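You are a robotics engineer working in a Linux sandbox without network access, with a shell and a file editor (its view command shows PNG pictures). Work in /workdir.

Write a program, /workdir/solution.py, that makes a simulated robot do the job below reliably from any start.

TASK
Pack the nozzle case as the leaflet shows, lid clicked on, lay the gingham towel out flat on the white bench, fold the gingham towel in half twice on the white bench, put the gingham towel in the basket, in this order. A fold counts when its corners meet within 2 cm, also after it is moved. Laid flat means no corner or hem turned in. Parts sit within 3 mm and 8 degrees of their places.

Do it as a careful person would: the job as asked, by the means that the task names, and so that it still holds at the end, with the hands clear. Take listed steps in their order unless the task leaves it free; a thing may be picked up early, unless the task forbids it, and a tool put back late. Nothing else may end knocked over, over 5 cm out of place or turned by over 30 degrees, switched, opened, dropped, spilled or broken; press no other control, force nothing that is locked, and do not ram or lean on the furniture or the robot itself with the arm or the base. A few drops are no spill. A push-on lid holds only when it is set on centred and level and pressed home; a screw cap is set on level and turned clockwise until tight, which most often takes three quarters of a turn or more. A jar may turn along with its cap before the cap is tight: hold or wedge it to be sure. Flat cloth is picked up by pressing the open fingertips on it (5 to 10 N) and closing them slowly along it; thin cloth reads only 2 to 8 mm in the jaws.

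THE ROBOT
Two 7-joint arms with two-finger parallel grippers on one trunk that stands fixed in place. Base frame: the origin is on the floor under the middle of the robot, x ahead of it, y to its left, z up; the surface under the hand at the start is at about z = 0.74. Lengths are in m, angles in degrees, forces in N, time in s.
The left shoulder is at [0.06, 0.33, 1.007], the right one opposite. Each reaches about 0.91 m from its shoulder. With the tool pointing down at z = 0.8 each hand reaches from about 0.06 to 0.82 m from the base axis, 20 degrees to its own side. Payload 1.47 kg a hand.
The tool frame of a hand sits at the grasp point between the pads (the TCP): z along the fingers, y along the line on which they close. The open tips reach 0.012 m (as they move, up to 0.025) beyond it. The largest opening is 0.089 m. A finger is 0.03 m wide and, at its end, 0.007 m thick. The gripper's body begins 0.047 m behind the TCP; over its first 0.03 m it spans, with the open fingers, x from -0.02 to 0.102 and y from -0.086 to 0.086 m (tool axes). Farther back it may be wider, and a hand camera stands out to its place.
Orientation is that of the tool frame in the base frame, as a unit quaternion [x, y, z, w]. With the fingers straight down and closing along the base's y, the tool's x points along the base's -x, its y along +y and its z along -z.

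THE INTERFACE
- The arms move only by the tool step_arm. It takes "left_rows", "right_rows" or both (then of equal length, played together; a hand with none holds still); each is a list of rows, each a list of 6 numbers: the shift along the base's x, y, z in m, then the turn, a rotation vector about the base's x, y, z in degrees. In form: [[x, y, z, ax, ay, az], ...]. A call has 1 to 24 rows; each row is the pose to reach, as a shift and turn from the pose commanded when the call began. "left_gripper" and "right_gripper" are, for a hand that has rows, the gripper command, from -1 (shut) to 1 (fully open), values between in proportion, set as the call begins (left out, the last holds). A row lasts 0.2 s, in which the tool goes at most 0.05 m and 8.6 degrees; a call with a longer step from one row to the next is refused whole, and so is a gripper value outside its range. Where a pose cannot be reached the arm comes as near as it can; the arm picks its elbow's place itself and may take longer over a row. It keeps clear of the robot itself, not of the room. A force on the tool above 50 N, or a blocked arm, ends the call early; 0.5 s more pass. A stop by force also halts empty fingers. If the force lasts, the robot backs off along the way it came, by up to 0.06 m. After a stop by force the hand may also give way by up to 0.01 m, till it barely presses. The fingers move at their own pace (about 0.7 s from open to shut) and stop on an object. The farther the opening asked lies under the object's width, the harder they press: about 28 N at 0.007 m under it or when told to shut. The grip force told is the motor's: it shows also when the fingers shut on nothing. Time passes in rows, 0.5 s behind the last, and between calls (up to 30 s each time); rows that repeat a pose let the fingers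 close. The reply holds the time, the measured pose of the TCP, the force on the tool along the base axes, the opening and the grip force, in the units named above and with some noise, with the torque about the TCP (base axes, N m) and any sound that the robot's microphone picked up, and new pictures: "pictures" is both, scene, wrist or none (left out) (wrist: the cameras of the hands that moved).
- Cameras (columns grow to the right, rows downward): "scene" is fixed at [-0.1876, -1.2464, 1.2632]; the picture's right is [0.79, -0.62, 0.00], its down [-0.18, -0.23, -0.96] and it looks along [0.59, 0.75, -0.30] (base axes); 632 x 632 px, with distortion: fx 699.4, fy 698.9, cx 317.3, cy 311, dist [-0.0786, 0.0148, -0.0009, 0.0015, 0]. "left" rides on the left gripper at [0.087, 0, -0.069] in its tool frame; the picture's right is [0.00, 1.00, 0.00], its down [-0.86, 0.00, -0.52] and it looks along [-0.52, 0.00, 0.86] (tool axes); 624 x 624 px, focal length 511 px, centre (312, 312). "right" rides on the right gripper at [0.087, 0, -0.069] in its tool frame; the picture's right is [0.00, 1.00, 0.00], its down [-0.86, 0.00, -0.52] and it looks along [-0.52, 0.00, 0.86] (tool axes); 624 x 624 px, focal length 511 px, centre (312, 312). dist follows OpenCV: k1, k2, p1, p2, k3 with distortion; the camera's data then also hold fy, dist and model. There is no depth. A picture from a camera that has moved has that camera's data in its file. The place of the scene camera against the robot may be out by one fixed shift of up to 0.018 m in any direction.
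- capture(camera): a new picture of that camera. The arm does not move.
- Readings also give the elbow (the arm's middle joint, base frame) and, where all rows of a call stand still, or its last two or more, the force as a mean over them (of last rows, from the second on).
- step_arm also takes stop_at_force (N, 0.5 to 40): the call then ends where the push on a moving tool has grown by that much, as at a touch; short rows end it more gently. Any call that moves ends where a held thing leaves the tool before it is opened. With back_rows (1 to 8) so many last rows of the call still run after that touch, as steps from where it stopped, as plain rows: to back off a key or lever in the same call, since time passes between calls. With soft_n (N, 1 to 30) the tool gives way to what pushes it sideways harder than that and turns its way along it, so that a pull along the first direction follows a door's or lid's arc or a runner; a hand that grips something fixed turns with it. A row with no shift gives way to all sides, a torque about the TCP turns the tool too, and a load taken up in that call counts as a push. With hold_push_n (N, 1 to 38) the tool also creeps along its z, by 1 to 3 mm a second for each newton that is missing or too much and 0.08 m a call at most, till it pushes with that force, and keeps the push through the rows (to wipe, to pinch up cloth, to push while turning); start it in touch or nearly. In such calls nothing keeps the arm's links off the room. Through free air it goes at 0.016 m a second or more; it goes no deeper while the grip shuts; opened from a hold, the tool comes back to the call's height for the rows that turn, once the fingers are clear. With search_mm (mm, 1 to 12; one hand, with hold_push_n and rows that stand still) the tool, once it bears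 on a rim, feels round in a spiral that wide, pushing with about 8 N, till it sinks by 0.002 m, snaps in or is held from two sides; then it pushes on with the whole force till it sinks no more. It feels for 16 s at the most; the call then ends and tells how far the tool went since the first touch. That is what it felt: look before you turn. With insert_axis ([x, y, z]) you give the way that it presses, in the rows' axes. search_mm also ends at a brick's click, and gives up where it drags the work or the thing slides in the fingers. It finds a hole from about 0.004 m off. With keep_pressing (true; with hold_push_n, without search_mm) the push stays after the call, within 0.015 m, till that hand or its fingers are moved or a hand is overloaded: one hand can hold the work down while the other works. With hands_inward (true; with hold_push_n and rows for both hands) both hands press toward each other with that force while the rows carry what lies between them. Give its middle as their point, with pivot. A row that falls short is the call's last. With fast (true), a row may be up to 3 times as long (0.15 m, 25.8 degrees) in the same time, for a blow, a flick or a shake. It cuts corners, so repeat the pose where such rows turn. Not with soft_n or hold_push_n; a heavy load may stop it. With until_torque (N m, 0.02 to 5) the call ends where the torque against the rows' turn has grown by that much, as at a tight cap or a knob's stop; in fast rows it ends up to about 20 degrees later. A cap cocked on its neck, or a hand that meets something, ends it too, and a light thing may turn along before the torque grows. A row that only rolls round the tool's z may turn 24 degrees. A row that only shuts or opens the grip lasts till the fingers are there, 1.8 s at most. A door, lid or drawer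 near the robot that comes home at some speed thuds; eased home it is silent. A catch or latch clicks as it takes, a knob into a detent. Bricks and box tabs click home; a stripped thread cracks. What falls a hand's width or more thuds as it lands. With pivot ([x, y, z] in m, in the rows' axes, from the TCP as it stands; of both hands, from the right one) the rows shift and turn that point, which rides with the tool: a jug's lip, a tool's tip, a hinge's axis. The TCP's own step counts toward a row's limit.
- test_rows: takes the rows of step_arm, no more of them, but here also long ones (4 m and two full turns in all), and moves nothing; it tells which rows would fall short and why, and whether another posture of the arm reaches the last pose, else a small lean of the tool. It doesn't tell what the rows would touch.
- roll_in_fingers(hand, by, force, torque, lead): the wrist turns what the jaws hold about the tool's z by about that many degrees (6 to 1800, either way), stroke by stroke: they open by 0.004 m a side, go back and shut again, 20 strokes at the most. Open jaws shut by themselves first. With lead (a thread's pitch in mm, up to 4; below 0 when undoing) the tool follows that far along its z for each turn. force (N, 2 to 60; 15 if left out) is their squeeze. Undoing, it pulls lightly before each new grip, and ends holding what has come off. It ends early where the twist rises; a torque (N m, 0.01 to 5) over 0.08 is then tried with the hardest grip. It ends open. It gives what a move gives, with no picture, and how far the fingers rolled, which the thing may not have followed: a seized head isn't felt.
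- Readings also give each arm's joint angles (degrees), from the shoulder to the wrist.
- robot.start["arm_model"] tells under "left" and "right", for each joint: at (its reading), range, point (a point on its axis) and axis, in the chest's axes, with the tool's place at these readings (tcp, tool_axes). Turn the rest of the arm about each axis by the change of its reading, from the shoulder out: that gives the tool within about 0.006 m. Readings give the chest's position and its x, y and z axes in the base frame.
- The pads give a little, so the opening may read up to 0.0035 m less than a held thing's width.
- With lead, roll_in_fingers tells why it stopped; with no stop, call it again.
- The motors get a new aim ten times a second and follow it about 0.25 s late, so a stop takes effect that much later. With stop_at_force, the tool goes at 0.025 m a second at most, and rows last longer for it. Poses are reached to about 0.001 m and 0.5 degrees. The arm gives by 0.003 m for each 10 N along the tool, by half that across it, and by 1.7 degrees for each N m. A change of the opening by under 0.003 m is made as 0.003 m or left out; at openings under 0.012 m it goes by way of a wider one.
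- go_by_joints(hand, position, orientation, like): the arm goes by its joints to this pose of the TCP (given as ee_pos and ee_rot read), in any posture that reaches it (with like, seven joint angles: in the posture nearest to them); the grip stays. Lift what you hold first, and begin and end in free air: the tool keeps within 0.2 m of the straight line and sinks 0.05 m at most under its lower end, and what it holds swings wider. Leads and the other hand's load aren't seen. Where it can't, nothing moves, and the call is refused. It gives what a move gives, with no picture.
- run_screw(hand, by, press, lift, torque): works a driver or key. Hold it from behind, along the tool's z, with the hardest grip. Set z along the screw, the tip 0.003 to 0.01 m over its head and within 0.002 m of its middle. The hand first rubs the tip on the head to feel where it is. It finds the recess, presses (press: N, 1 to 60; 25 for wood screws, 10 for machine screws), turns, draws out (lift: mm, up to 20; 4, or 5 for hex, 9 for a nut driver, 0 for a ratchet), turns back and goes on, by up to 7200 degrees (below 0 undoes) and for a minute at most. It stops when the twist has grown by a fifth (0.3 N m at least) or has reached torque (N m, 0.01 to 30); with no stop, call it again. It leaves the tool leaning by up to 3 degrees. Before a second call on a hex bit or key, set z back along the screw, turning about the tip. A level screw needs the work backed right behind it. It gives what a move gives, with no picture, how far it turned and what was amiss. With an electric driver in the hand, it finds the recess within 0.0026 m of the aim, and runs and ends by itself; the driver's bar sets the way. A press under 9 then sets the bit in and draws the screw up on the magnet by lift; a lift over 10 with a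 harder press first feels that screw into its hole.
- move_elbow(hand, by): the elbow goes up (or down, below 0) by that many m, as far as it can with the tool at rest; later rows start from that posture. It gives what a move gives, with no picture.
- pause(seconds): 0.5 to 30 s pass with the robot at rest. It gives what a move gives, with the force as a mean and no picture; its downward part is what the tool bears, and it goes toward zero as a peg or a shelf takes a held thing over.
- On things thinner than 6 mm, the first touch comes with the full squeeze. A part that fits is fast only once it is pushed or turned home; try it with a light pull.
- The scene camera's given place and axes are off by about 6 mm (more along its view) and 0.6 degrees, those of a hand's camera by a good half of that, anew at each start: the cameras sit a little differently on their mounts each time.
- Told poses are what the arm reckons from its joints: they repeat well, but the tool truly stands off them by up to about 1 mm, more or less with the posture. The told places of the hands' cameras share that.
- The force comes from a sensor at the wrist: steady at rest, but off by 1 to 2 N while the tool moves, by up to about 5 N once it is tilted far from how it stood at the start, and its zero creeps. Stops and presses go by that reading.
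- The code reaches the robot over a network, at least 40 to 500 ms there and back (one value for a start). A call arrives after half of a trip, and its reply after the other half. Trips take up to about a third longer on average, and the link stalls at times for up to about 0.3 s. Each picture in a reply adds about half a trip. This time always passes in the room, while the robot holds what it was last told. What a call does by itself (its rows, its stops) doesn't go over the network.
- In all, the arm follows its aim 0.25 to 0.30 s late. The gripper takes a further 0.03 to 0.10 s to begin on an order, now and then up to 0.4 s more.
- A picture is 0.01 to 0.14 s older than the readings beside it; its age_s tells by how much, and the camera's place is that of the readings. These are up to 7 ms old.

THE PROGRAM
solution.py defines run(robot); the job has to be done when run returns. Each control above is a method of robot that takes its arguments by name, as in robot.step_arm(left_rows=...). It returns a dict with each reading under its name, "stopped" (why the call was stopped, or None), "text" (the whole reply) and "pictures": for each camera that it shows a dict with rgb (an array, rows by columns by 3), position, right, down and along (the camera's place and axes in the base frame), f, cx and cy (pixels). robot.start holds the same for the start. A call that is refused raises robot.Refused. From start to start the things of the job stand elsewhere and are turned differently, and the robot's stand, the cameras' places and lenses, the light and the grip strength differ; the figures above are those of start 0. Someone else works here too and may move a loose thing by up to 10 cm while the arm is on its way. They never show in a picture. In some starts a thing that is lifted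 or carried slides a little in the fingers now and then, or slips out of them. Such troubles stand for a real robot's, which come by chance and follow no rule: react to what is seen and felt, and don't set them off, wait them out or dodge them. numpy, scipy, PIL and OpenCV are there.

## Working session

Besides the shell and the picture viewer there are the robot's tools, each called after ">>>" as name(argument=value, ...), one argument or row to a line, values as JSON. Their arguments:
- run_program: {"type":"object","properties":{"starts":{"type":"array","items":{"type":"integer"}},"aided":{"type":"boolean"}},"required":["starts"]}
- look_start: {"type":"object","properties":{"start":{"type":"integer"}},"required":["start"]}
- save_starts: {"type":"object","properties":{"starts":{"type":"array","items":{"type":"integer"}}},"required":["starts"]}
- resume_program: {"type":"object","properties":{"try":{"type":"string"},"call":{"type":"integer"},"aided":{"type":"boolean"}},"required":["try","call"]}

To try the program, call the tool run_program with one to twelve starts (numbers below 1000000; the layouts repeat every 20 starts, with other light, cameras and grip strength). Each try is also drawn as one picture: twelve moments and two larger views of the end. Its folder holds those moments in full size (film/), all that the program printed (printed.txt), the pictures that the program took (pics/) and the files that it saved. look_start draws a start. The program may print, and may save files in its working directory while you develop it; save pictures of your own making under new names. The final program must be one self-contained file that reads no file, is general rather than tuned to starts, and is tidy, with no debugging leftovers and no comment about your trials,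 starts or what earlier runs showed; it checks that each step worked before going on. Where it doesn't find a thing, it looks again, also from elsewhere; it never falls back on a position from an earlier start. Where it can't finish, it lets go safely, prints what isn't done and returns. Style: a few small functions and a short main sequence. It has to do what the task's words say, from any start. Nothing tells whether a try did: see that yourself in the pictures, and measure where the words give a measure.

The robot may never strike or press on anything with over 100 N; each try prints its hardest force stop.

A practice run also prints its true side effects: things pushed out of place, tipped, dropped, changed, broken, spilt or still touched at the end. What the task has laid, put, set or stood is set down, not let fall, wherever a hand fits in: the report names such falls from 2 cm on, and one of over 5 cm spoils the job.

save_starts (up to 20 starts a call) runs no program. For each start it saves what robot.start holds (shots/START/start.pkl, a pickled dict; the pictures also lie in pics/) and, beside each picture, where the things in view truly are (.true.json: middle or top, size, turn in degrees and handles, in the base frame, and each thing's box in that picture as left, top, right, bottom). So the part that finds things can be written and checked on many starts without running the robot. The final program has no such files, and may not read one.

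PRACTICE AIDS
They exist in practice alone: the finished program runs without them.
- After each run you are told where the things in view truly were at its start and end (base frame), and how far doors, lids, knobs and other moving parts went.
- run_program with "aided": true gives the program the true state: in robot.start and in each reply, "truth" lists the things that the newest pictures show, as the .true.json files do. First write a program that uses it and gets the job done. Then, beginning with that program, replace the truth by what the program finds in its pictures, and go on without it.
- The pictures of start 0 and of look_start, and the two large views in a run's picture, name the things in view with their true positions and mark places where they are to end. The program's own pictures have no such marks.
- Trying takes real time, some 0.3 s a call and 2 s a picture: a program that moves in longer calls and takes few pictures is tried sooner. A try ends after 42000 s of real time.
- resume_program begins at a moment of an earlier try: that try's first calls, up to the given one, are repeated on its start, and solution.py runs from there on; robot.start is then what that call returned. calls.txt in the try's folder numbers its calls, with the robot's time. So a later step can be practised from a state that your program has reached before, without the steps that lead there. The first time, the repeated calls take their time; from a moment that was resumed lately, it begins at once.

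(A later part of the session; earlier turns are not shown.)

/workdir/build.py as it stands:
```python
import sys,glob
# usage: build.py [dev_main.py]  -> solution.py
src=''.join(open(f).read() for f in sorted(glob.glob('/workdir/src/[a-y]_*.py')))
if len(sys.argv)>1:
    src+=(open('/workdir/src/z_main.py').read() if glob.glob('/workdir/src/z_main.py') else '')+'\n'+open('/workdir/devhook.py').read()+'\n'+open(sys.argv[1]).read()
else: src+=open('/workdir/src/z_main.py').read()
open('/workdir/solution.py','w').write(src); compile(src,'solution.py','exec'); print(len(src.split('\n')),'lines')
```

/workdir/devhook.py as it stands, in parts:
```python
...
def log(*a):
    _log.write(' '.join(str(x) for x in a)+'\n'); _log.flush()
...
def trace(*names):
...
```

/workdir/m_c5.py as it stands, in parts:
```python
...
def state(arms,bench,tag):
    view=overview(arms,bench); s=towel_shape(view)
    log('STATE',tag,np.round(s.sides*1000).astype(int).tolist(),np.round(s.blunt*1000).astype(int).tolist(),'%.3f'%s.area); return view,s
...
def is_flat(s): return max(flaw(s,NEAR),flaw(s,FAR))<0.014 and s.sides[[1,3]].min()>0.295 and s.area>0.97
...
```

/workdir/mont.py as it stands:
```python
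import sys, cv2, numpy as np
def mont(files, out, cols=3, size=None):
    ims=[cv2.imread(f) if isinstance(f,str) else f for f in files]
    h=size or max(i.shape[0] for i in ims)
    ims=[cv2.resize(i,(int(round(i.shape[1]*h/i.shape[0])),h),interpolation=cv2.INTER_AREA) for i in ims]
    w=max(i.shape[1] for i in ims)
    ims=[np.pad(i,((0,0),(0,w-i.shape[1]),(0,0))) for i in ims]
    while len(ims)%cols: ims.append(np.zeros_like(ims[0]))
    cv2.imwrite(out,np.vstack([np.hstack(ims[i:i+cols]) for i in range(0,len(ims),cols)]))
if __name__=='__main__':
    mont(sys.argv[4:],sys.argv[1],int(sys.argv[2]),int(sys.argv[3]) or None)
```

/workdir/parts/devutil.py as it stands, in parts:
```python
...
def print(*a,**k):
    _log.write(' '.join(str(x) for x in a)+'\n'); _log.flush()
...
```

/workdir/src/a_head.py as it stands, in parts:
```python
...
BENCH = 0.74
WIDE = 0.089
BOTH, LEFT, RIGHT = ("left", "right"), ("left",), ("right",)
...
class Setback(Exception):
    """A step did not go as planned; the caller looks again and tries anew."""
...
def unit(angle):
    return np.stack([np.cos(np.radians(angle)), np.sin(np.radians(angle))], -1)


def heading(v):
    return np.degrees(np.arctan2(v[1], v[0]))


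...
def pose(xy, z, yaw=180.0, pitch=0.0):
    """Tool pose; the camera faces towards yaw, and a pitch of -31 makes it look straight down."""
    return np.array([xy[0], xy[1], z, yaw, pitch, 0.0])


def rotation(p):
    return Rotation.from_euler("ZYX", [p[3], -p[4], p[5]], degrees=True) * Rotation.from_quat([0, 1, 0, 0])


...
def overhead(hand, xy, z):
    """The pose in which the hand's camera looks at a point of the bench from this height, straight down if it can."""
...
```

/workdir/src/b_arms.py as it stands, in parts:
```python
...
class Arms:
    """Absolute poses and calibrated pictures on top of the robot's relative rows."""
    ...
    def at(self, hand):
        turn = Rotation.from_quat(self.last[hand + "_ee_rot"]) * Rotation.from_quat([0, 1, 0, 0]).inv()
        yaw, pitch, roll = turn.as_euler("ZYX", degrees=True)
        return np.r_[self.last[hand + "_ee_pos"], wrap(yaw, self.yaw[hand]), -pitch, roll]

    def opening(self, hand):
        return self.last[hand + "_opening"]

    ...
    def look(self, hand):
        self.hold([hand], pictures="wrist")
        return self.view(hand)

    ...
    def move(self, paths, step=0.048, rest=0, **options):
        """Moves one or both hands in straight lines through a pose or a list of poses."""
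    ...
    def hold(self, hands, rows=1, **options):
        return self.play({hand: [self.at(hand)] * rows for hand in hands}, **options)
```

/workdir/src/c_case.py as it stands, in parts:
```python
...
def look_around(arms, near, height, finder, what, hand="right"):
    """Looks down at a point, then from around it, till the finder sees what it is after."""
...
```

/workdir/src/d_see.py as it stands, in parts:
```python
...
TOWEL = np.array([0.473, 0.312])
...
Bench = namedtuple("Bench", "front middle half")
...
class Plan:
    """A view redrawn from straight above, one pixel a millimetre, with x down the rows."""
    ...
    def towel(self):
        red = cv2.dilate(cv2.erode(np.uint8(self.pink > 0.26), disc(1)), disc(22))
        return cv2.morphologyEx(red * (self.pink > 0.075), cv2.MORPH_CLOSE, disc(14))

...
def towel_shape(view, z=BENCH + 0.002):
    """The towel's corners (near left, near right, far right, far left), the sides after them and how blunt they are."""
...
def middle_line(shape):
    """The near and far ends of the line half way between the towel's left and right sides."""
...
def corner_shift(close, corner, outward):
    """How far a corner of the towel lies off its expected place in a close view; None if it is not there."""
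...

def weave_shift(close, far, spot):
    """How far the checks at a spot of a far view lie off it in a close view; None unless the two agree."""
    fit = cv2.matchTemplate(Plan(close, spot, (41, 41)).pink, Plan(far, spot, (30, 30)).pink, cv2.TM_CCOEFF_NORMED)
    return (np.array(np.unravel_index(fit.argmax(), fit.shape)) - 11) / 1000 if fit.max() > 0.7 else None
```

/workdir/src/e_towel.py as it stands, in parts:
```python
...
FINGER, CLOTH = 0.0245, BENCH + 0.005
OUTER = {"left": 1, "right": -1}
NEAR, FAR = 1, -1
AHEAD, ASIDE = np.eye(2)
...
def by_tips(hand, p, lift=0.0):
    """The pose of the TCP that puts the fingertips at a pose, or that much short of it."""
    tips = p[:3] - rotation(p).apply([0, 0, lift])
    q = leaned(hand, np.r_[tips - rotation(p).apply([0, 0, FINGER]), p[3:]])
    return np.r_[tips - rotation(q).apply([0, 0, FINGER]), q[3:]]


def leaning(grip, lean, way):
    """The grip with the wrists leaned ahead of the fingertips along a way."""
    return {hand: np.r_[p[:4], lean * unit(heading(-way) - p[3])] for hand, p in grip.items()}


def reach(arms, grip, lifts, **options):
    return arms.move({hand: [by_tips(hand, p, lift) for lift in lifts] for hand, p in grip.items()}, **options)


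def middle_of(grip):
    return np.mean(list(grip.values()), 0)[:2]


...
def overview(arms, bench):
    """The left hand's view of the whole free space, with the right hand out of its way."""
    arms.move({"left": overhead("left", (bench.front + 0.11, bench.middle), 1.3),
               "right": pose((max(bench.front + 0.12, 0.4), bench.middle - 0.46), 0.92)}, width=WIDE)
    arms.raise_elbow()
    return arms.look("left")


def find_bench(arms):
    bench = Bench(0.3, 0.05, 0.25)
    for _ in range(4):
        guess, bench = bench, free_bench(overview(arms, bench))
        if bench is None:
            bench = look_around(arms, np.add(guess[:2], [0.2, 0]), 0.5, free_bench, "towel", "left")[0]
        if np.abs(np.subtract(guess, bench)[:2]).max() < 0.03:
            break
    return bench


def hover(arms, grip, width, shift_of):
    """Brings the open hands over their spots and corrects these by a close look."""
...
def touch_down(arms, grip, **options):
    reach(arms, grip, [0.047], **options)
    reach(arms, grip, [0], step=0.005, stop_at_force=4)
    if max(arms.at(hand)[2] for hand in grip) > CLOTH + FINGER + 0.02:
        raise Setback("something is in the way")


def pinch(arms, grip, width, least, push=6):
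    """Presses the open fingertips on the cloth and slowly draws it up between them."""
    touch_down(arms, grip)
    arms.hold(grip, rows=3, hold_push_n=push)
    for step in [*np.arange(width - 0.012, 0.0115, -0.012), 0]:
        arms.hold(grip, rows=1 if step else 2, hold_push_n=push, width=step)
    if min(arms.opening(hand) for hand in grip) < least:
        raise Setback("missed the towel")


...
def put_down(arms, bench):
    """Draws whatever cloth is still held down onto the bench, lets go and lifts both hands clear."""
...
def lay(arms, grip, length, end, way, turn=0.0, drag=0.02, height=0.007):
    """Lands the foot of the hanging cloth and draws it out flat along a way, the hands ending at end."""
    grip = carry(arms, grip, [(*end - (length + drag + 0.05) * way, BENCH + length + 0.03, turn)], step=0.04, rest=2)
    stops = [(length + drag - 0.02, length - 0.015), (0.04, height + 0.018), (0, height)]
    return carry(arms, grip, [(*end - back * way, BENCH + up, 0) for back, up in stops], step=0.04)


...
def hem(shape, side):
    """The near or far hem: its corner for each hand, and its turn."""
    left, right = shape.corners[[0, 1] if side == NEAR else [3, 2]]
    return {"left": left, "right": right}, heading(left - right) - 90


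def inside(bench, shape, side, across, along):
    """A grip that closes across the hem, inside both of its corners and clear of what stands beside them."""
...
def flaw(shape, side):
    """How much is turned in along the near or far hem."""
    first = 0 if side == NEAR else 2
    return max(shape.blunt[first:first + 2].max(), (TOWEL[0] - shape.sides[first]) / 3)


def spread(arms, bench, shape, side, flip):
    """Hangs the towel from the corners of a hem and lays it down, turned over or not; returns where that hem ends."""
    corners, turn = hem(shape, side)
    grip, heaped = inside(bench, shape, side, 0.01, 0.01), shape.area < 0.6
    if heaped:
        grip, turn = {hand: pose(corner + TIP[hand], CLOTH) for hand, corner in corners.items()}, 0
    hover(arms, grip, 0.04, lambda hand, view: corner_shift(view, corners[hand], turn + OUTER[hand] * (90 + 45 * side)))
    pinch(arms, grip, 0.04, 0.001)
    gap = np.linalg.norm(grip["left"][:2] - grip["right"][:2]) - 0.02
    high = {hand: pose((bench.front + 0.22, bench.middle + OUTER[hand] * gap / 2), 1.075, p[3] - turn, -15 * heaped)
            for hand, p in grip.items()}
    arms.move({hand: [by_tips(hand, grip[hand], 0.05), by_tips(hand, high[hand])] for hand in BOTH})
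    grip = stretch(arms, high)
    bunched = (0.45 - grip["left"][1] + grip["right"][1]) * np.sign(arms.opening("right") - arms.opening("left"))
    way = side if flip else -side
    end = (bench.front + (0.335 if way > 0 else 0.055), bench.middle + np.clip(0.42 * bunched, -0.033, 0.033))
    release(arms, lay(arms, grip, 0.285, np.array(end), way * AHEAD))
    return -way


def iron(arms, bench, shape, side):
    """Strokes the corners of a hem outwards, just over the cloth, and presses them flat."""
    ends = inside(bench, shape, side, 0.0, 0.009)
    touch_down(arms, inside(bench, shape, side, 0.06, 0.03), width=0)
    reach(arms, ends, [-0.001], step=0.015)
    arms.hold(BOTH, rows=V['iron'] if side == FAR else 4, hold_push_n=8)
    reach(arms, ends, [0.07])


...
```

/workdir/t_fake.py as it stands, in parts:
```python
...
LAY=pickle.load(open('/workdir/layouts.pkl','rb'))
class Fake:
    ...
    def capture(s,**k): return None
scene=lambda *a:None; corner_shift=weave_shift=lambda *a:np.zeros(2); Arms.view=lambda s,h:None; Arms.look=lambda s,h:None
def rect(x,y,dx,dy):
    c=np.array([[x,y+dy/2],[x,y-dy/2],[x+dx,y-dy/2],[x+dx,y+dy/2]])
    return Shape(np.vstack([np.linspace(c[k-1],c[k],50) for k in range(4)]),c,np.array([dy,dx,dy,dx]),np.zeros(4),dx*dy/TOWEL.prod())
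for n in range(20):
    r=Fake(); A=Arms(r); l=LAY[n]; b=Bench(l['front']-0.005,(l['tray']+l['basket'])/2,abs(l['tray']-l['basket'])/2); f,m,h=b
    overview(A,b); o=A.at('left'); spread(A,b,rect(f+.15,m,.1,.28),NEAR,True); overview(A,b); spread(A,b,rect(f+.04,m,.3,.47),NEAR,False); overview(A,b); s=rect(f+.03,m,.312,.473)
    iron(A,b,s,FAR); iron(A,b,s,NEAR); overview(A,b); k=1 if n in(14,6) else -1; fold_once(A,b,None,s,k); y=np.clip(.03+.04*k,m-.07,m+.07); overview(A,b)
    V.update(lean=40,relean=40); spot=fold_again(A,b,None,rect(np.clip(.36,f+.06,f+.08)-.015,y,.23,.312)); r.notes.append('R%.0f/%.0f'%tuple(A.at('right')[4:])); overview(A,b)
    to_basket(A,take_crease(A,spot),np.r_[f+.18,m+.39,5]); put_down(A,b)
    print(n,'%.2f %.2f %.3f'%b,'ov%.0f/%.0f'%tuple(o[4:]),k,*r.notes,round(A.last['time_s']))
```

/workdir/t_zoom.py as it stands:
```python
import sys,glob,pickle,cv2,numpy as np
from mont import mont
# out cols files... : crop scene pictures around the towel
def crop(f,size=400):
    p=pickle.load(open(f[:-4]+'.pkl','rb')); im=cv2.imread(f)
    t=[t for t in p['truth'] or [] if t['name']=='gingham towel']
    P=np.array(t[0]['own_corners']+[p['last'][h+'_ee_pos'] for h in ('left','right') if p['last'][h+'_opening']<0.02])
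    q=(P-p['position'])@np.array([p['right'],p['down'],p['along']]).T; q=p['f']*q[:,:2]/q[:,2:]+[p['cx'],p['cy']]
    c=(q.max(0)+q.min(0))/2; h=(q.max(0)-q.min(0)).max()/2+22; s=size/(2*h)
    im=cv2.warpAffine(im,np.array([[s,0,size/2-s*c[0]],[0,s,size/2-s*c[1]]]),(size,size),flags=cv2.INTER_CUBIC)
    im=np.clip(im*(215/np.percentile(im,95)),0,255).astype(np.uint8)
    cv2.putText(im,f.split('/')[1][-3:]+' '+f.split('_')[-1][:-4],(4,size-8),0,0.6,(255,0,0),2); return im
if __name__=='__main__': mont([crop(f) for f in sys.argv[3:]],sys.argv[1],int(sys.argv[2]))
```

```bash
cd /workdir; cp -r src src_bak_019
python3 - <<'EOF'
s=open('src/e_towel.py').read()
a=s.index('def iron(')
s=s[:a]+'''def centre(arms, bench, shape):
    """Slides the towel back to the middle if its far hem is too close to what stands behind; returns its shape."""
    off = np.array([bench.front + 0.345 - shape.corners[:, 0].max(), bench.middle - shape.corners[:, 1].mean()])
    if off[0] > -0.012:
        return shape
    touch_down(arms, inside(bench, shape, NEAR, 0.05, 0.08), width=0)
    arms.hold(BOTH, rows=3, hold_push_n=5)
    arms.move({hand: arms.at(hand) + np.r_[off, 0, 0, 0, 0] for hand in BOTH}, step=0.012, hold_push_n=5)
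    arms.rise(BOTH, 0.08)
    return survey(arms, bench)[1]


def iron(arms, bench, shape, side):
    """Strokes the corners of a hem outwards, just over the cloth, and presses them flat."""
    ends = inside(bench, shape, side, 0.0, 0.009)
    touch_down(arms, inside(bench, shape, side, 0.06, 0.03), width=0)
    reach(arms, ends, [-0.001], step=0.015)
    arms.hold(BOTH, rows=4, hold_push_n=8)
    reach(arms, ends, [0.07])


def uncurl(arms, shape, side):
    """Arches the corners of a hem between the fingers, which takes any upward curl out of them."""
    corners, turn = hem(shape, side)
    out = {hand: OUTER[hand] * (90 + 45 * side) for hand in BOTH}
    grip = {hand: pose(corners[hand] - 0.024 * unit(turn + out[hand]), CLOTH, 180 + turn - out[hand]) for hand in BOTH}
    hover(arms, grip, 0.044, lambda hand, view: corner_shift(view, corners[hand], turn + out[hand]))
    if touch_down(arms, grip):
        for width in (0.044, 0.034, 0.024, 0.044):
            arms.hold(BOTH, rows=3, hold_push_n=6, width=width)
    reach(arms, grip, [0.08])


def smooth(arms, bench, shape, held):
    for side in (held, -held):
        if side == held or flaw(shape, side) > 0.012:
            iron(arms, bench, shape, side)
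    shape = centre(arms, bench, survey(arms, bench)[1])
    for side in V['uncurl']:
        uncurl(arms, shape, side)


def flatten(arms, bench):
    """Spreads the towel till it lies flat; a hem that comes out tucked under is brought on top by turning it over."""
    held, next_step = FAR, "spread"
    for _ in range(10):
        view, shape = survey(arms, bench)
        if next_step == "check" and is_flat(shape):
            return view, shape
        step, next_step = next_step, "spread"
        try:
            if step == "smooth" and shape.area > 0.95:
                smooth(arms, bench, shape, held)
                next_step = "check"
            else:
                flip = shape.area < 0.6 or flaw(shape, -held) > max(0.02, flaw(shape, held))
                side = NEAR if shape.area < 0.6 else held if flip else -held
                held = spread(arms, bench, centre(arms, bench, shape) if side == FAR else shape, side, flip)
                next_step = "spread" if flip else "smooth"
        except Setback:
            put_down(arms, bench)
            next_step = step
    raise Setback("the towel does not lie flat")


def lift_middle(arms, view, shape, layers, hands):
    """Lifts the towel along its middle with a far and a near hand, so that its halves hang together."""
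    near, far = middle_line(shape)
    turn, length, width = heading(far - near), TOWEL[layers - 1] / 2 - 0.02, 0.03 + 0.01 * layers
    spots = far - 0.03 * unit(turn), near + (0.03, 0.018)[layers - 1] * unit(turn)
    grip = {hand: pose(spot, CLOTH, 180 + turn) for hand, spot in zip(hands, spots)}
    reach(arms, {hand: p + [0, 0.12 * OUTER[hand], 0, 0, 0, 0] for hand, p in grip.items()}, [0.13], width=width)
    hover(arms, grip, width, lambda hand, close: weave_shift(close, view, grip[hand][:2]))
    if not pinch(arms, grip, width, 8):
        arms.hold(BOTH, rows=3, hold_push_n=8, width=width)
        reach(arms, grip, [0.07])
        stand_aside(arms, grip)
        raise Setback("missed the towel")
    here = middle_of(grip)
    return carry(arms, grip, [(*here, CLOTH + 0.02, 0), (*here, BENCH + length + 0.035, -turn)], step=0.035), length


def stand_aside(arms, grip):
    reach(arms, {hand: p * [1, 1, 1, 1, 0, 0] + [0, 0.1 * OUTER[hand], 0, 0, 0, 0] for hand, p in grip.items()}, [0.12])


def fold_once(arms, bench, view, shape):
    """Folds the towel across its length, turns it a quarter and lays it down with the crease near."""
    side = V['side'] or (1 if bench.middle > 0.04 else -1)
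    grip, length = lift_middle(arms, view, shape, 1, BOTH[::side])
    end = np.array([np.clip(0.36, bench.front + 0.06, bench.front + 0.075),
                    np.clip(0.03 + 0.04 * side, bench.middle - 0.06, bench.middle + 0.06)])
    grip = carry(arms, grip, [(bench.front + 0.22, end[1], BENCH + length + 0.035, 90 * side)], step=0.035)
    grip = lay(arms, leaning(grip, V['lean1'], -AHEAD), length, end, -AHEAD, drag=0.02, height=V['h1'])
    release(arms, grip, 0.04)
    stand_aside(arms, grip)


def fold_again(arms, bench, view, shape):
    """Folds the towel again and lays it down with the new crease to the left, flat at its open end only."""
    grip, length = lift_middle(arms, view, shape, 2, BOTH)
    for hand, lean, rise in zip(BOTH, V['lean2'], (1, -1)):
        grip.update(leaning({hand: grip[hand] + [0, 0, rise * V['dz'], 0, 0, 0]}, lean, ASIDE))
    grip = lay(arms, grip, length, np.array([bench.front + 0.19, bench.middle + 0.02]), ASIDE, drag=0.05, height=V['h2'])
    release(arms, grip, 0.02)
    stand_aside(arms, grip)


def take_crease(arms, shape):
    """Takes the raised crease of the folded towel by its middle, without pressing on the layers."""
    near, far = shape.corners[[0, 3]]
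    spot, turn = near + V['share'] * (far - near), heading(far - near)
    grip = leaning({"left": pose(spot - V['inset'] * unit(turn + 90), BENCH, 180 + turn)}, V['relean'], unit(turn + 90))
    hover(arms, grip, 0.046, lambda hand, view: edge_shift(view, spot, turn + 90))
    for width in (0.046, 0.03, 0.015, 0):
        grip["left"][2] = BENCH + max(V['low'], (width / 2 + 0.007) * np.sin(np.radians(V['relean'])) + 0.002)
        if width > 0.04:
            touch_down(arms, grip)
        else:
            reach(arms, grip, [0], width=width, rest=1)
    if arms.opening("left") < 0.001:
        release(arms, grip, 0.046)
        raise Setback("missed the crease")
    return grip


def to_basket(arms, grip, basket):
    """Draws the folded towel by its crease low over the basket's rim and lays it on the bottom."""
    way, turn = unit(basket[2] + 90), basket[2] + 180 - grip["left"][3]
    middle = basket[:2] + (V['share'] - 0.5) * TOWEL[0] / 2 * unit(basket[2])
    grip = carry(arms, leaning(grip, 0, way), [(*middle_of(grip), BENCH + 0.02, 0), (*middle - 0.23 * way, BENCH + 0.03, turn)], step=0.025)
    stops = [(-0.15, 0.1), (-0.04, 0.1), (0.05, 0.035), (0.06, V['h3'])]
    release(arms, carry(arms, grip, [(*middle + along * way, BENCH + up, 0) for along, up in stops], step=0.02))


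'''
s=s.replace('''def find_bench(arms):''','''def survey(arms, bench):
    """A view of the towel and its shape; the left hand then comes down well ahead of its shoulder."""
    view = overview(arms, bench)
    shape = towel_shape(view)
    if shape is None:
        shape, view = look_around(arms, (bench.front + 0.2, bench.middle), 0.5, towel_shape, "towel", "left")
    arms.move({"left": pose((max(bench.front + 0.2, 0.44), bench.middle + 0.15), 0.95)})
    return view, shape


def find_bench(arms):''')
s=s.replace('''    reach(arms, grip, [0.047], **options)
    reach(arms, grip, [0], step=0.005, stop_at_force=4)
    if max(arms.at(hand)[2] for hand in grip) > CLOTH + FINGER + 0.02:
        raise Setback("something is in the way")
''','''    """Lowers the fingertips gently; tells whether they got down without meeting anything."""
    reach(arms, grip, [0.047], **options)
    reach(arms, grip, [0], step=0.005, stop_at_force=4)
    return max(arms.at(hand)[2] - p[2] for hand, p in grip.items()) < FINGER + 0.012
''')
s=s.replace('''def pinch(arms, grip, width, least, push=6):
    """Presses the open fingertips on the cloth and slowly draws it up between them."""
    touch_down(arms, grip)
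''','''def pinch(arms, grip, width, push=6):
    """Presses the open fingertips on the cloth and slowly draws it up between them; tells whether both hold it."""
    if not touch_down(arms, grip):
        raise Setback("something is in the way")
''')
s=s.replace('''    if min(arms.opening(hand) for hand in grip) < least:
        raise Setback("missed the towel")
''','''    return min(arms.opening(hand) for hand in grip) > 0.001
''')
s=s.replace('''    pinch(arms, grip, 0.04, 0.001)
''','''    if not pinch(arms, grip, 0.04):
        raise Setback("missed a corner")
''')
s=s.replace('''    touch_down(arms, inside(bench, shape, NEAR, 0.05, 0.08), width=0)
''','''    if not touch_down(arms, inside(bench, shape, NEAR, 0.05, 0.08), width=0):
        raise Setback("something is in the way")
''')
s=s.replace('''    touch_down(arms, inside(bench, shape, side, 0.06, 0.03), width=0)
    reach(arms, ends, [-0.001], step=0.015)
    arms.hold(BOTH, rows=4, hold_push_n=8)
    reach(arms, ends, [0.07])
''','''    if touch_down(arms, inside(bench, shape, side, 0.06, 0.03), width=0):
        reach(arms, ends, [-0.001], step=0.015)
        arms.hold(BOTH, rows=4, hold_push_n=8)
    arms.rise(BOTH, 0.075)
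''')
s=s.replace('''def spread(arms''','''def is_flat(shape):
    return max(flaw(shape, NEAR), flaw(shape, FAR)) < 0.014 and shape.sides[[1, 3]].min() > 0.295 and shape.area > 0.97


def spread(arms''')
s=s.replace("(0.335 if way > 0 else 0.055)","(0.325 if way > 0 else 0.055)")
open('src/e_towel.py','w').write(s)
d=open('src/d_see.py').read()
d=d.replace('''def weave_shift(''','''def edge_shift(close, spot, outward):
    """How far the edge of the folded towel lies beyond a spot in a close view; None if it is not there."""
    plan = Plan(close, spot, (40, 60), BENCH + 0.012)
    outline = plan.outline(plan.towel())
    if outline is not None:
        out, along = ((outline - spot) @ unit(outward + np.array([0, 90])).T).T
        shift = out[np.abs(along) < 0.015].max(initial=-1)
        return shift * unit(outward) if abs(shift) < 0.025 else None


def weave_shift(''')
open('src/d_see.py','w').write(d)
EOF
cat > m_hooks.py <<'EOF'
trace('free_bench','find_basket','weave_shift','corner_shift','edge_shift','touch_down')
TAG=['start']; STAGE=['']
_survey=survey
def survey(arms,bench):
    view,s=_survey(arms,bench)
    log('STATE',TAG[0],np.round(s.sides*1000).astype(int).tolist(),np.round(s.blunt*1000).astype(int).tolist(),'%.3f'%s.area); return view,s
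def after(name,tag=None,state=None):
    f=globals()[name]
    def g(arms,*a,**k):
        if state: TAG[0]=state(*a)
        try: r=f(arms,*a,**k)
        except Setback as e: log('MISS',name,e); TAG[0]+='miss'; raise
        if name=='stretch': log('GAP %.0f'%((r['left'][1]-r['right'][1])*1000))
        if tag and STAGE[0]: scene(arms,tag+STAGE[0])
        return r
    globals()[name]=g
after('pinch','pinched'); after('lay','laid'); after('stretch'); after('take_crease','pinched')
after('spread',state=lambda b,s,side,flip:f'spread{"nf"[int(flip)]}{side}'); after('iron',state=lambda *a:'wiped'); after('uncurl',state=lambda *a:'flat')
after('fold_once',state=lambda *a:'fold1'); after('fold_again',state=lambda *a:'fold2'); after('centre')
_carry=carry
def carry(arms,grip,stops,**o):
    r=_carry(arms,grip,stops,**o)
    if STAGE[0] and (o.get('rest') or STAGE[0]=='3'): scene(arms,'hang'+STAGE[0])
    return r
def retry(arms,bench,f,vs):
    for k in range(3):
        try: f(arms,bench,*vs); return survey(arms,bench)
        except Setback as e:
            if 'missed' not in str(e): raise
            vs=survey(arms,bench)
    raise Setback('pinch')
def basket(arms,bench,s):
    f,m,_=bench; STAGE[0]='3'
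    B=look_around(arms,(f+0.17,m+0.39),0.52,find_basket,'basket','left')[0]
    for k in range(3):
        try: g=take_crease(arms,s); break
        except Setback:
            if k==2: raise
            s=survey(arms,bench)[1]
    log('   w0.000 hold_push  o%.1f'%(arms.opening('left')*1000)); log('SCENE x_pinched3'); to_basket(arms,g,B)
    arms.move({'left':overhead('left',B[:2]-[0.03,0],1.15)},width=WIDE); arms.look('left'); log('STATE basket')
def run(robot):
    arms=Arms(robot); log(arms.mount); log('VAR',V)
    try: body(arms); print('done',arms.last['time_s'])
    except Setback as e:
        log('SETBACK',e); print('setback',str(e)[:80]); scene(arms,'setback')
EOF
cat m_hooks.py > m_r1.py; cat >> m_r1.py <<'EOF'
V=dict(uncurl=(FAR,NEAR),side=1,lean1=0,h1=0.03,lean2=(60,15),dz=0.005,h2=0.013,share=0.45,inset=0.008,relean=20,low=0.006,h3=0.015)
def body(arms):
    arms.yaw={'left':180,'right':180}; arms.mount={'left':(np.array([0.001,-0.0396,-0.1015]),.95),'right':(np.array([0.0008,-0.0407,-0.1012]),.95)}
    bench=Bench(0.2974,0.0054,0.2875); s=survey(arms,bench)[1]
    for side in V['uncurl']: uncurl(arms,s,side)
    vs=survey(arms,bench)
    STAGE[0]='1'; vs=retry(arms,bench,fold_once,vs)
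    STAGE[0]='2'; vs=retry(arms,bench,fold_again,vs)
    basket(arms,bench,vs[1])
EOF
python3 build.py m_r1.py
python3 - <<'EOF'
s=open('/workdir/t_fake.py').read()
a=s.index('for n in range(20):')
s=s[:a].replace("corner_shift=weave_shift=","corner_shift=weave_shift=edge_shift=")+'''for n in range(20):
    r=Fake(); A=Arms(r); l=LAY[n]; b=Bench(l['front']-0.005,(l['tray']+l['basket'])/2,abs(l['tray']-l['basket'])/2); f,m,h=b
    s=rect(f+.03,m,.312,.473); towel_shape=lambda v:s; V['side']=0
    survey(A,b); spread(A,b,rect(f+.15,m,.1,.28),NEAR,True); survey(A,b); centre(A,b,rect(f+.08,m,.3,.47)); spread(A,b,rect(f+.04,m,.3,.47),NEAR,False); survey(A,b)
    smooth(A,b,s,NEAR); survey(A,b); k=1 if m>0.04 else -1; fold_once(A,b,None,s); y=np.clip(.03+.04*k,m-.06,m+.06); survey(A,b)
    _rel=release
    def release(a,g,w=0.028): r.notes.append('|'+' '.join('%.0f/%.0f'%tuple(A.at(h)[4:]) for h in g)); _rel(a,g,w)
    fold_again(A,b,None,rect(np.clip(.36,f+.06,f+.075)-.025,y,.237,.312)); survey(A,b)
    to_basket(A,take_crease(A,rect(f+.07,m-.05,.237,.156)),np.r_[f+.18,m+.39,5]); put_down(A,b); release=_rel
    print(n,'%.2f %.2f %.3f'%b,k,*r.notes[4:],round(A.last['time_s']))
'''
open('/workdir/t_fake.py','w').write(s)
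EOF
python3 t_fake.py
```

```text
1030 lines
0 0.25 0.07 0.278 1 l180/-0/0 r180/-0/0 l180/-0/0 r180/-0/0 |-0/60 -0/15 |-0/0 219
1 0.30 0.05 0.290 1 l180/-0/0 r180/-0/0 l180/-0/0 r180/-0/0 |-0/60 -0/15 |-0/0 219
2 0.30 0.00 0.252 -1 l180/-0/0 r180/-0/0 l180/-0/-0 r180/-0/0 |-0/60 -0/15 |-0/0 219
3 0.25 0.00 0.285 -1 l180/-0/0 r180/-0/-0 l180/-0/0 r180/-0/0 |-0/60 -0/15 |-0/0 219
4 0.25 -0.05 0.278 -1 l180/-0/0 r180/-0/-0 l180/-0/0 r180/-0/0 |-0/60 -0/15 |-0/0 219
5 0.30 -0.01 0.275 -1 l180/-0/0 r180/-0/0 l180/-0/0 r180/-0/0 |-0/60 0/15 |-0/0 219
6 0.25 0.17 0.273 1 l180/-0/0 r180/-0/0 l180/-0/0 r180/-0/0 |-0/60 -0/15 |-0/0 219
7 0.25 0.12 0.250 1 l180/-0/0 r180/-0/0 l180/-0/0 r180/-0/0 |-0/60 -0/15 |-0/0 219
8 0.25 0.09 0.271 1 l180/-0/0 r180/-0/-0 l180/-0/0 r180/-0/0 |-0/60 -0/15 |-0/0 219
9 0.30 0.00 0.270 -1 l180/-0/0 r180/-0/0 l180/-0/0 r180/-0/0 |-0/60 -0/15 |-0/0 219
10 0.30 0.07 0.246 1 l180/-0/0 r180/-0/-0 l180/-0/0 r180/-0/0 |-0/60 -0/15 |-0/0 219
11 0.25 0.06 0.249 1 l180/-0/0 r180/-0/0 l180/-0/0 r180/-0/0 |-0/60 -0/15 |-0/0 219
12 0.35 0.01 0.257 -1 l180/-0/0 r180/-0/0 l180/-0/0 r180/-0/0 |-0/60 -0/15 |-0/0 219
13 0.20 -0.01 0.265 -1 l180/-0/0 r180/-0/0 l180/-0/0 r180/-0/0 |-0/60 -0/15 |-0/0 219
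14 0.40 0.09 0.280 1 l180/-0/0 r180/-0/-0 l180/-0/0 r180/-0/0 |-0/60 -0/15 |-0/0 219
15 0.25 0.09 0.278 1 l180/-0/0 r180/-0/0 l180/-0/0 r180/-0/0 |-0/60 -0/15 |-0/0 219
16 0.35 -0.04 0.248 -1 l180/-0/0 r180/-0/0 l180/-0/0 r180/-0/0 |-0/60 -0/15 |-0/0 219
17 0.30 0.08 0.252 1 l180/-0/0 r180/-0/0 l180/-0/0 r180/-0/0 |-0/60 -0/15 |-0/0 219
18 0.20 0.13 0.275 1 l180/-0/0 r180/-0/0 l180/-0/0 r180/-0/0 |-0/60 -0/15 |-0/0 219
19 0.25 0.10 0.284 1 l180/-0/0 r180/-0/0 l180/-0/0 r180/-0/0 |-0/60 -0/15 |-0/0 219
```

>>> resume_program(
  try="019_start805",
  call=64,
  aided=true,
)

```text
start 805: the program ran to its end; ended at 278 s after 88 calls; force stops 0; side effects: none; picture: runs/021_start805/film.png
truly, at the start (base frame, m): nozzle case middle [0.551, -0.38, 0.76], turned -90.0 degrees; large piping nozzle middle [0.466, -0.316, 0.764], turned -90.0 degrees; large piping nozzle middle [0.401, -0.359, 0.764], turned -90.0 degrees; large piping nozzle middle [0.466, -0.402, 0.764], turned -90.0 degrees; large piping nozzle middle [0.401, -0.445, 0.764], turned -90.0 degrees; small piping nozzle middle [0.401, -0.316, 0.759], turned -90.0 degrees; small piping nozzle middle [0.466, -0.359, 0.759], turned -90.0 degrees; small piping nozzle middle [0.401, -0.402, 0.759], turned -90.0 degrees; small piping nozzle middle [0.466, -0.445, 0.759], turned -90.0 degrees; nozzle case lid middle [0.636, -0.38, 0.769], turned -90.0 degrees; gingham towel middle [0.504, -0.027, 0.762], its own corners [[0.491, -0.003, 0.741], [0.573, -0.15, 0.745], [0.424, -0.132, 0.741], [0.467, 0.143, 0.761]], 21% lying open; white bench top [0.646, -0.005, 0.74], turned -90.0 degrees; basket top [0.498, 0.419, 0.745], turned -88.0 degrees; nozzle leaflet middle [0.816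, -0.026, 0.873], turned -82.0 degrees
truly, at the end (base frame, m): nozzle case middle [0.551, -0.38, 0.76], turned -90.0 degrees; large piping nozzle middle [0.466, -0.316, 0.764], turned -90.0 degrees; large piping nozzle middle [0.401, -0.359, 0.764], turned -90.0 degrees; large piping nozzle middle [0.466, -0.402, 0.764], turned -90.0 degrees; large piping nozzle middle [0.401, -0.445, 0.764], turned -90.0 degrees; small piping nozzle middle [0.401, -0.316, 0.759], turned -90.0 degrees; small piping nozzle middle [0.466, -0.359, 0.759], turned -90.0 degrees; small piping nozzle middle [0.401, -0.402, 0.759], turned -90.0 degrees; small piping nozzle middle [0.466, -0.445, 0.759], turned -90.0 degrees; nozzle case lid middle [0.636, -0.38, 0.769], turned -90.0 degrees; gingham towel middle [0.489, 0.402, 0.75], its own corners [[0.592, 0.316, 0.755], [0.61, 0.334, 0.751], [0.606, 0.331, 0.75], [0.587, 0.314, 0.75]], 28% lying open; white bench top [0.646, -0.005, 0.74], turned -90.0 degrees; basket top [0.498, 0.42, 0.745], turned -88.0 degrees; draining tray middle [0.511, -0.38, 0.744], turned -90.0 degrees; basket middle [0.498, 0.42, 0.762], turned -88.0 degrees
done 277.4
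```

```bash
cd /workdir; python3 sumf2.py 021 laid1 laid2 hang2 hang3; python3 t_f1.py 021; python3 t_f2.py 021; grep -E "STATE|TRUE towel|_shift|MISS|touch_down" runs/021_start805/log.txt | cut -c1-150 | head -24
```

```text
805 (-1 1 0 0.03 (60 0.005 0.013 0.45 0.008 20 0.006 0.015 s2.3/2.3 laid1(-18 -8 -2)(-11 -7 0) fold1(-18 -8 -2)(-11 -7 0) s8.1/4.4 
    hang2 (-4 -15 30)(13 -10 47)(0 22 29)(-9 4 28) 37/39 z180 
    laid2 (-6 -10 5)(14 6 7)(6 10 3)(-14 -6 3) 29/29 z29 
    fold2 (-6 -10 5)(14 6 7)(6 10 3)(-13 -6 3) 29/29 z27 s8.1/4.4 s2.1 
    hang3 (-5 -8 6)(12 8 8)(6 8 4)(-12 -8 4) 28/29 z44 
    hang3 (-7 -8 15)(11 10 11)(7 7 10)(-12 -10 10) 30/30 z32 
    basket (-7 -8 15)(11 10 11)(7 7 10)(-12 -10 10) 30/30 z32
805 w0.040 s2.3/2.3 top19 in33,34 hang[238, 236, 237, 238] [-18.  -8.][-11.  -7.] [322, 239, 307, 234] 
805 f1[-18, -8][-11, -7] w0.050 s8.1/4.4 p8 top28 in[17, 20, -23, -20] hang[150, 133, 151, 152]
     TRUE towel [[0.349, 0.26, 0.741], [0.328, -0.217, 0.741], [0.64, -0.234, 0.741], [0.662, 0.238, 0.753]] top 0.753 open 1.0
STATE start [476, 308, 476, 317] [2, 4, 6, 2] 1.009
  > corner_shift ( [0.6675 0.2407] 41.1459) = [-0.0087 -0.0001]
  > corner_shift ( [ 0.6355 -0.2343] -48.8541) = [-0.0002  0.0036]
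  > touch_down ( {l:[  0.6408   0.2248   0.745  131.1459   0.       0.    ] r:[  0.6195  -0.2126   0.745  221.1459   0.       0.    ]}) = True
  > corner_shift ( [0.3515 0.2597] 132.2278) = [ 0.0062 -0.0026]
  > corner_shift ( [ 0.3285 -0.2153] -137.7722) = [0.0078 0.0008]
  > touch_down ( {l:[ 0.3739  0.2393  0.745  42.2278  0.      0.    ] r:[  0.3541  -0.1984   0.745  312.2278   0.       0.    ]}) = True
     TRUE towel [[0.356, 0.259, 0.741], [0.333, -0.215, 0.744], [0.645, -0.23, 0.741], [0.666, 0.241, 0.747]] top 0.747 open 1.0
STATE flat [475, 307, 472, 312] [4, 2, 5, 3] 1.005
  > weave_shift (  [0.6247 0.007 ]) = [0.    0.001]
  > weave_shift (  [0.3756 0.0199]) = [0. 0.]
  > touch_down ( {l:[  0.6247   0.008    0.745  177.0239   0.       0.    ] r:[  0.3756   0.0199   0.745  177.0239   0.       0.    ]}) = True
     TRUE towel [[0.354, 0.244, 0.741], [0.332, -0.195, 0.744], [0.646, -0.213, 0.741], [0.667, 0.225, 0.746]] top 0.759 open 0.93
     TRUE towel [[0.635, -0.094, 0.762], [0.644, -0.091, 0.764], [0.659, 0.221, 0.763], [0.644, 0.215, 0.762]] top 1.0 open 0.06
     TRUE towel [[0.561, -0.098, 0.741], [0.579, -0.09, 0.743], [0.576, 0.224, 0.741], [0.565, 0.217, 0.741]] top 0.784 open 0.48
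     TRUE towel [[0.561, -0.098, 0.741], [0.579, -0.09, 0.743], [0.576, 0.224, 0.741], [0.565, 0.217, 0.741]] top 0.756 open 0.52
STATE fold1 [322, 239, 307, 234] [2, 2, 8, 6] 0.515
  > weave_shift (  [0.5481 0.0607]) = [-0.001  0.001]
  > weave_shift (  [0.3596 0.0627]) = [-0.002  0.   ]
  > touch_down ( {l:[  0.5471   0.0617   0.745  179.4032   0.       0.    ] r:[  0.3576   0.0627   0.745  179.4032   0.       0.    ]}) = True
     TRUE towel [[0.556, -0.081, 0.741], [0.573, -0.07, 0.743], [0.578, 0.201, 0.741], [0.565, 0.197, 0.741]] top 0.768 open 0.45
     TRUE towel [[0.606, -0.237, 0.77], [0.623, -0.232, 0.787], [0.61, -0.2, 0.769], [0.601, -0.218, 0.768]] top 0.92 open 0.09
     TRUE towel [[0.597, -0.121, 0.745], [0.616, -0.105, 0.747], [0.608, -0.1, 0.743], [0.589, -0.116, 0.743]] top 0.769 open 0.27
```

```bash
cd /workdir; d=runs/021_start805; ls $d | grep png | tr '\n' ' '; python3 t_zoom.py v/a.png 3 $d/*scene_hang1.png $d/*scene_laid1.png $d/*scene_pinched2.png $d/*scene_hang2.png $d/*scene_laid2.png $d/*scene_pinched3.png; ls $d/pics | grep png | tr '\n' ' '; python3 mont.py v/b.png 3 480 $(ls $d/*overview.png | tail -2) $d/*left_basket.png
```

```text
001_left_overview.png 002_left_overview.png 003_scene_pinched1.png 004_scene_hang1.png 005_scene_laid1.png 006_left_overview.png 007_scene_pinched2.png 008_scene_hang2.png 009_scene_laid2.png 010_left_overview.png 011_left_look_around.png 012_scene_pinched3.png 013_scene_hang3.png 014_scene_hang3.png 015_left_basket.png film.png 084_left.png 086_left.png 090_left.png 090_right.png 101_left.png 101_right.png 113_left.png 118_left.png 118_right.png 127_scene.png 131_scene.png 133_scene.png 138_left.png 143_left.png 143_right.png 152_scene.png 155_scene.png 157_scene.png 162_left.png 166_left.png 169_left.png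 176_scene.png 178_scene.png 180_scene.png 184_left.png 
```

View /workdir/v/a.png

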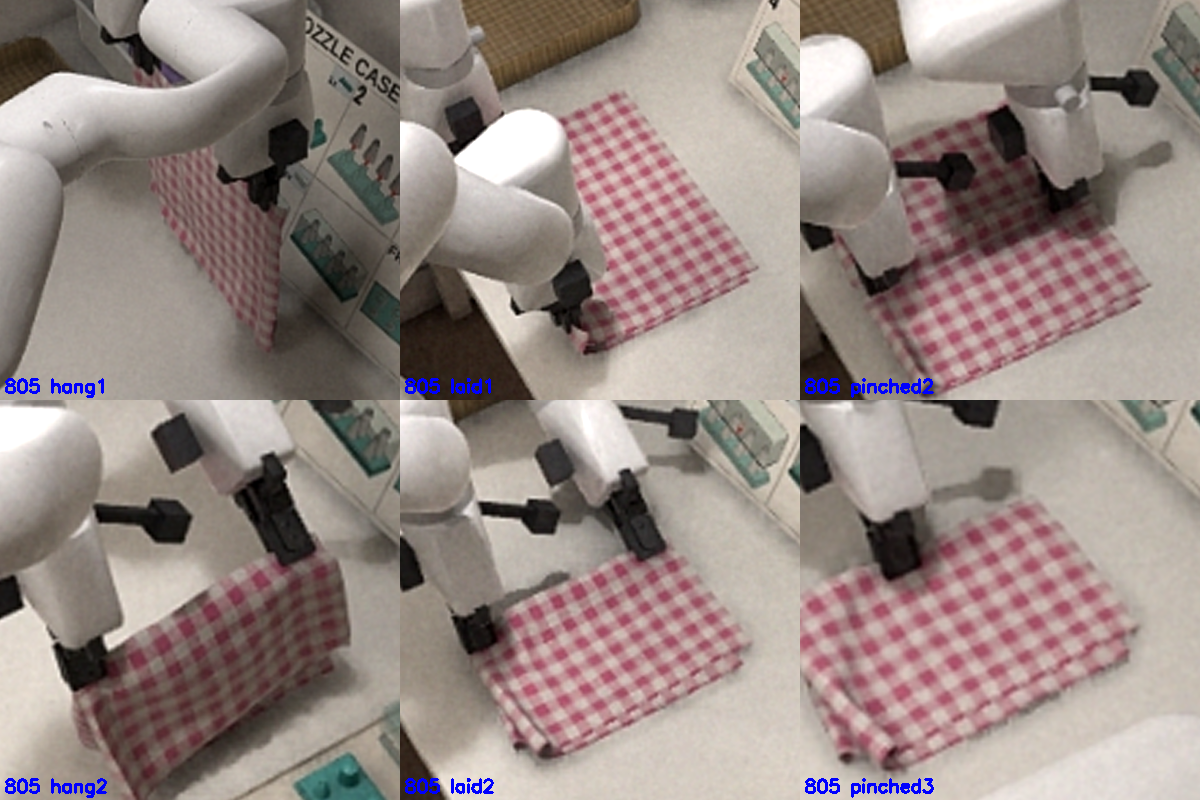

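View /workdir/v/b.png

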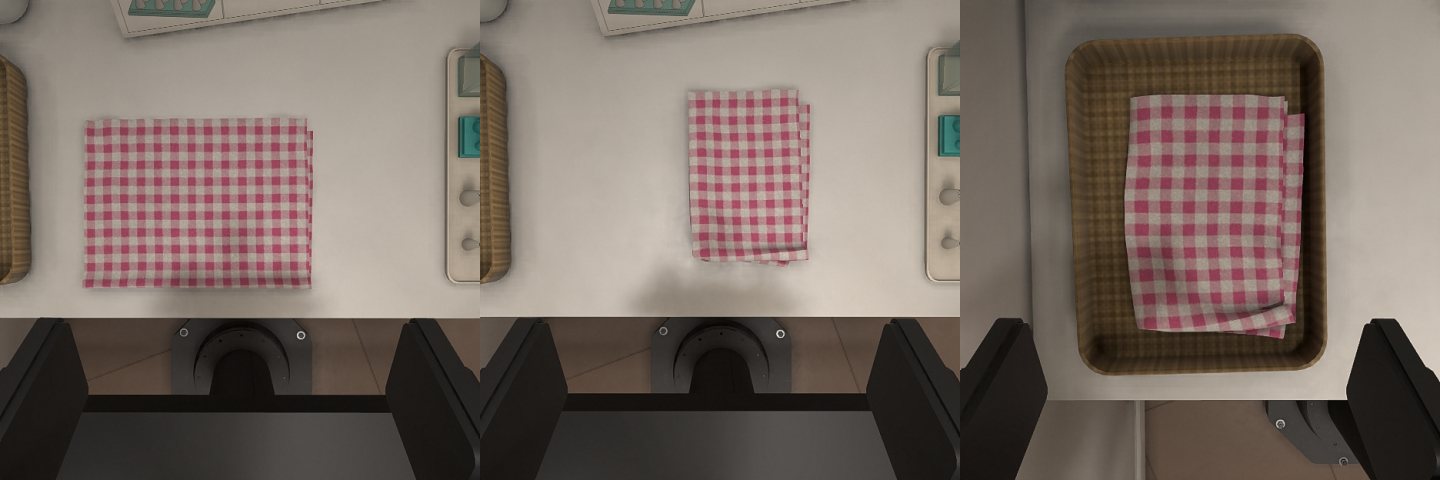

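```bash
cd /workdir
cat > m_dry2.py <<'EOF'
def run(robot):
    arms=Arms(robot); first=True
    for side in (-1,1):
        g=lambda x,yc,z,lean: leaning({h:pose((x,yc+0.126*OUTER[h]),z,180+90*side) for h in BOTH},lean,-AHEAD)
        reach(arms,g(0.5,0.0,1.0,0),[0],width=0.004)
        for x in (0.31,0.36,0.41):
            out=[]
            for yc in (-0.04,0.0,0.04,0.08):
                best=0
                for lean in (30,40,50,60,70):
                    call={}
                    for h in BOTH:
                        here=arms.at(h); ps=[by_tips(h,p[h]) for p in (g(x+0.25,yc,0.97,lean),g(x+0.12,yc,0.85,lean),g(x,yc,0.757,lean))]
                        call[h+'_rows']=[np.r_[p[:3]-here[:3],(rotation(p)*rotation(here).inv()).as_rotvec(degrees=True)].tolist() for p in ps]
                    r=robot.test_rows(**call); log(side,x,yc,lean,r['text'][:500])
                    if first: print({k:str(v)[:200] for k,v in r.items()}); first=False
EOF
python3 build.py m_dry2.py
```

```text
991 lines
```

>>> run_program(
  starts=[813],
  aided=true,
)

```text
start 813: the program ran to its end; ended at 49 s after 123 calls; force stops 0; side effects: none; picture: runs/022_start813/film.png
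truly, at the start (base frame, m): nozzle case middle [0.453, -0.385, 0.76], turned -93.0 degrees; large piping nozzle middle [0.372, -0.316, 0.764], turned -93.0 degrees; large piping nozzle middle [0.305, -0.355, 0.764], turned -93.0 degrees; large piping nozzle middle [0.367, -0.402, 0.764], turned -93.0 degrees; large piping nozzle middle [0.3, -0.441, 0.764], turned -93.0 degrees; small piping nozzle middle [0.307, -0.312, 0.759], turned -93.0 degrees; small piping nozzle middle [0.37, -0.359, 0.759], turned -93.0 degrees; small piping nozzle middle [0.302, -0.398, 0.759], turned -93.0 degrees; small piping nozzle middle [0.365, -0.445, 0.759], turned -93.0 degrees; nozzle case lid middle [0.538, -0.39, 0.769], turned -93.0 degrees; gingham towel middle [0.404, -0.027, 0.762], its own corners [[0.391, -0.003, 0.741], [0.473, -0.15, 0.745], [0.324, -0.132, 0.741], [0.367, 0.143, 0.761]], 21% lying open; white bench top [0.546, -0.005, 0.74], turned -90.0 degrees; basket top [0.399, 0.371, 0.745], turned -89.0 degrees; draining tray middle [0.413, -0.383, 0.744], turned -93.0 degrees; nozzle leaflet middle [0.716, -0.041, 0.873], turned -84.0 degrees
truly, at the end (base frame, m): nozzle case middle [0.453, -0.385, 0.76], turned -93.0 degrees; large piping nozzle middle [0.372, -0.316, 0.764], turned -93.0 degrees; large piping nozzle middle [0.305, -0.355, 0.764], turned -93.0 degrees; large piping nozzle middle [0.367, -0.402, 0.764], turned -93.0 degrees; large piping nozzle middle [0.3, -0.441, 0.764], turned -93.0 degrees; small piping nozzle middle [0.307, -0.312, 0.759], turned -93.0 degrees; small piping nozzle middle [0.37, -0.359, 0.759], turned -93.0 degrees; small piping nozzle middle [0.302, -0.398, 0.759], turned -93.0 degrees; small piping nozzle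 middle [0.365, -0.445, 0.759], turned -93.0 degrees; nozzle case lid middle [0.538, -0.39, 0.769], turned -93.0 degrees; gingham towel middle [0.404, -0.027, 0.762], its own corners [[0.391, -0.003, 0.741], [0.473, -0.15, 0.745], [0.324, -0.132, 0.741], [0.367, 0.143, 0.761]], 21% lying open; white bench top [0.546, -0.005, 0.74], turned -90.0 degrees; basket top [0.399, 0.371, 0.745], turned -89.0 degrees; nozzle leaflet middle [0.716, -0.041, 0.873], turned -84.0 degrees; basket middle [0.399, 0.371, 0.762], turned -89.0 degrees; draining tray middle [0.413, -0.383, 0.744], turned -93.0 degrees
{'stopped': 'None', 'text': "right hand would fall short: row 3 (row 3: the arm would meet the robot's body; short by 0.056 m and 0.0 degrees; no clear posture reaches the last pose from here; it does with the tool turned by [0.0", 'right hand would fall short': "row 3 (row 3: the arm would meet the robot's body; short by 0.056 m and 0.0 degrees; no clear posture reaches the last pose from here; it does with the tool turned by [0.0, -15.0, 0.0] degrees about t", 'truth': "[{'name': 'nozzle case', 'centre': [0.453, -0.385, 0.76], 'size': [0.158, 0.057, 0.033], 'yaw': -93.0, 'tilt': 0, 'foot_top_z': [0.744, 0.777]}, {'name': 'large piping nozzle', 'centre': [0.372, -0.31", 'pictures': '{}'}
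```

```bash
cd /workdir; grep -v "^   " runs/022_start813/log.txt | cut -c1-330 | awk 'NR<=12'; grep -c "" runs/022_start813/log.txt
```

```text
-1 0.31 -0.04 30 right hand would fall short: row 3 (row 3: the arm would meet the robot's body; short by 0.056 m and 0.0 degrees; no clear posture reaches the last pose from here; it does with the tool turned by [0.0, -15.0, 0.0] degrees about the base axes)
-1 0.31 -0.04 40 right hand would fall short: row 3 (row 3: the arm would meet the robot's body; short by 0.123 m and 0.0 degrees; another posture of the arm reaches the last pose)
-1 0.31 -0.04 50 right hand would fall short: row 2, 3 (row 2: the arm would meet the robot's body; short by 0.029 m and 0.0 degrees; another posture of the arm reaches the last pose)
-1 0.31 -0.04 60 right hand would fall short: row 2, 3 (row 2: the arm would meet the robot's body; short by 0.066 m and 0.0 degrees; another posture of the arm reaches the last pose)
-1 0.31 -0.04 70 right hand would fall short: row 2, 3 (row 2: the arm would meet the robot's body; short by 0.1 m and 0.0 degrees; another posture of the arm reaches the last pose)
-1 0.31 0.0 30 right hand would fall short: row 3 (row 3: the arm would meet the robot's body; short by 0.046 m and 0.0 degrees; another posture of the arm reaches the last pose)
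-1 0.31 0.0 40 right hand would fall short: row 3 (row 3: the arm would meet the robot's body; short by 0.103 m and 0.0 degrees; another posture of the arm reaches the last pose)
-1 0.31 0.0 50 right hand would fall short: row 3 (row 3: the arm would meet the robot's body; short by 0.151 m and 0.0 degrees; another posture of the arm reaches the last pose)
-1 0.31 0.0 60 right hand would fall short: row 2, 3 (row 2: the arm would meet the robot's body; short by 0.033 m and 0.0 degrees; another posture of the arm reaches the last pose)
-1 0.31 0.0 70 right hand would fall short: row 3 (row 3: the arm would meet the robot's body; short by 0.094 m and 0.0 degrees; another posture of the arm reaches the last pose)
-1 0.31 0.04 30 every row is in reach
-1 0.31 0.04 40 right hand would fall short: row 3 (row 3: the arm would meet the robot's body; short by 0.056 m and 0.0 degrees; another posture of the arm reaches the last pose)
122
```

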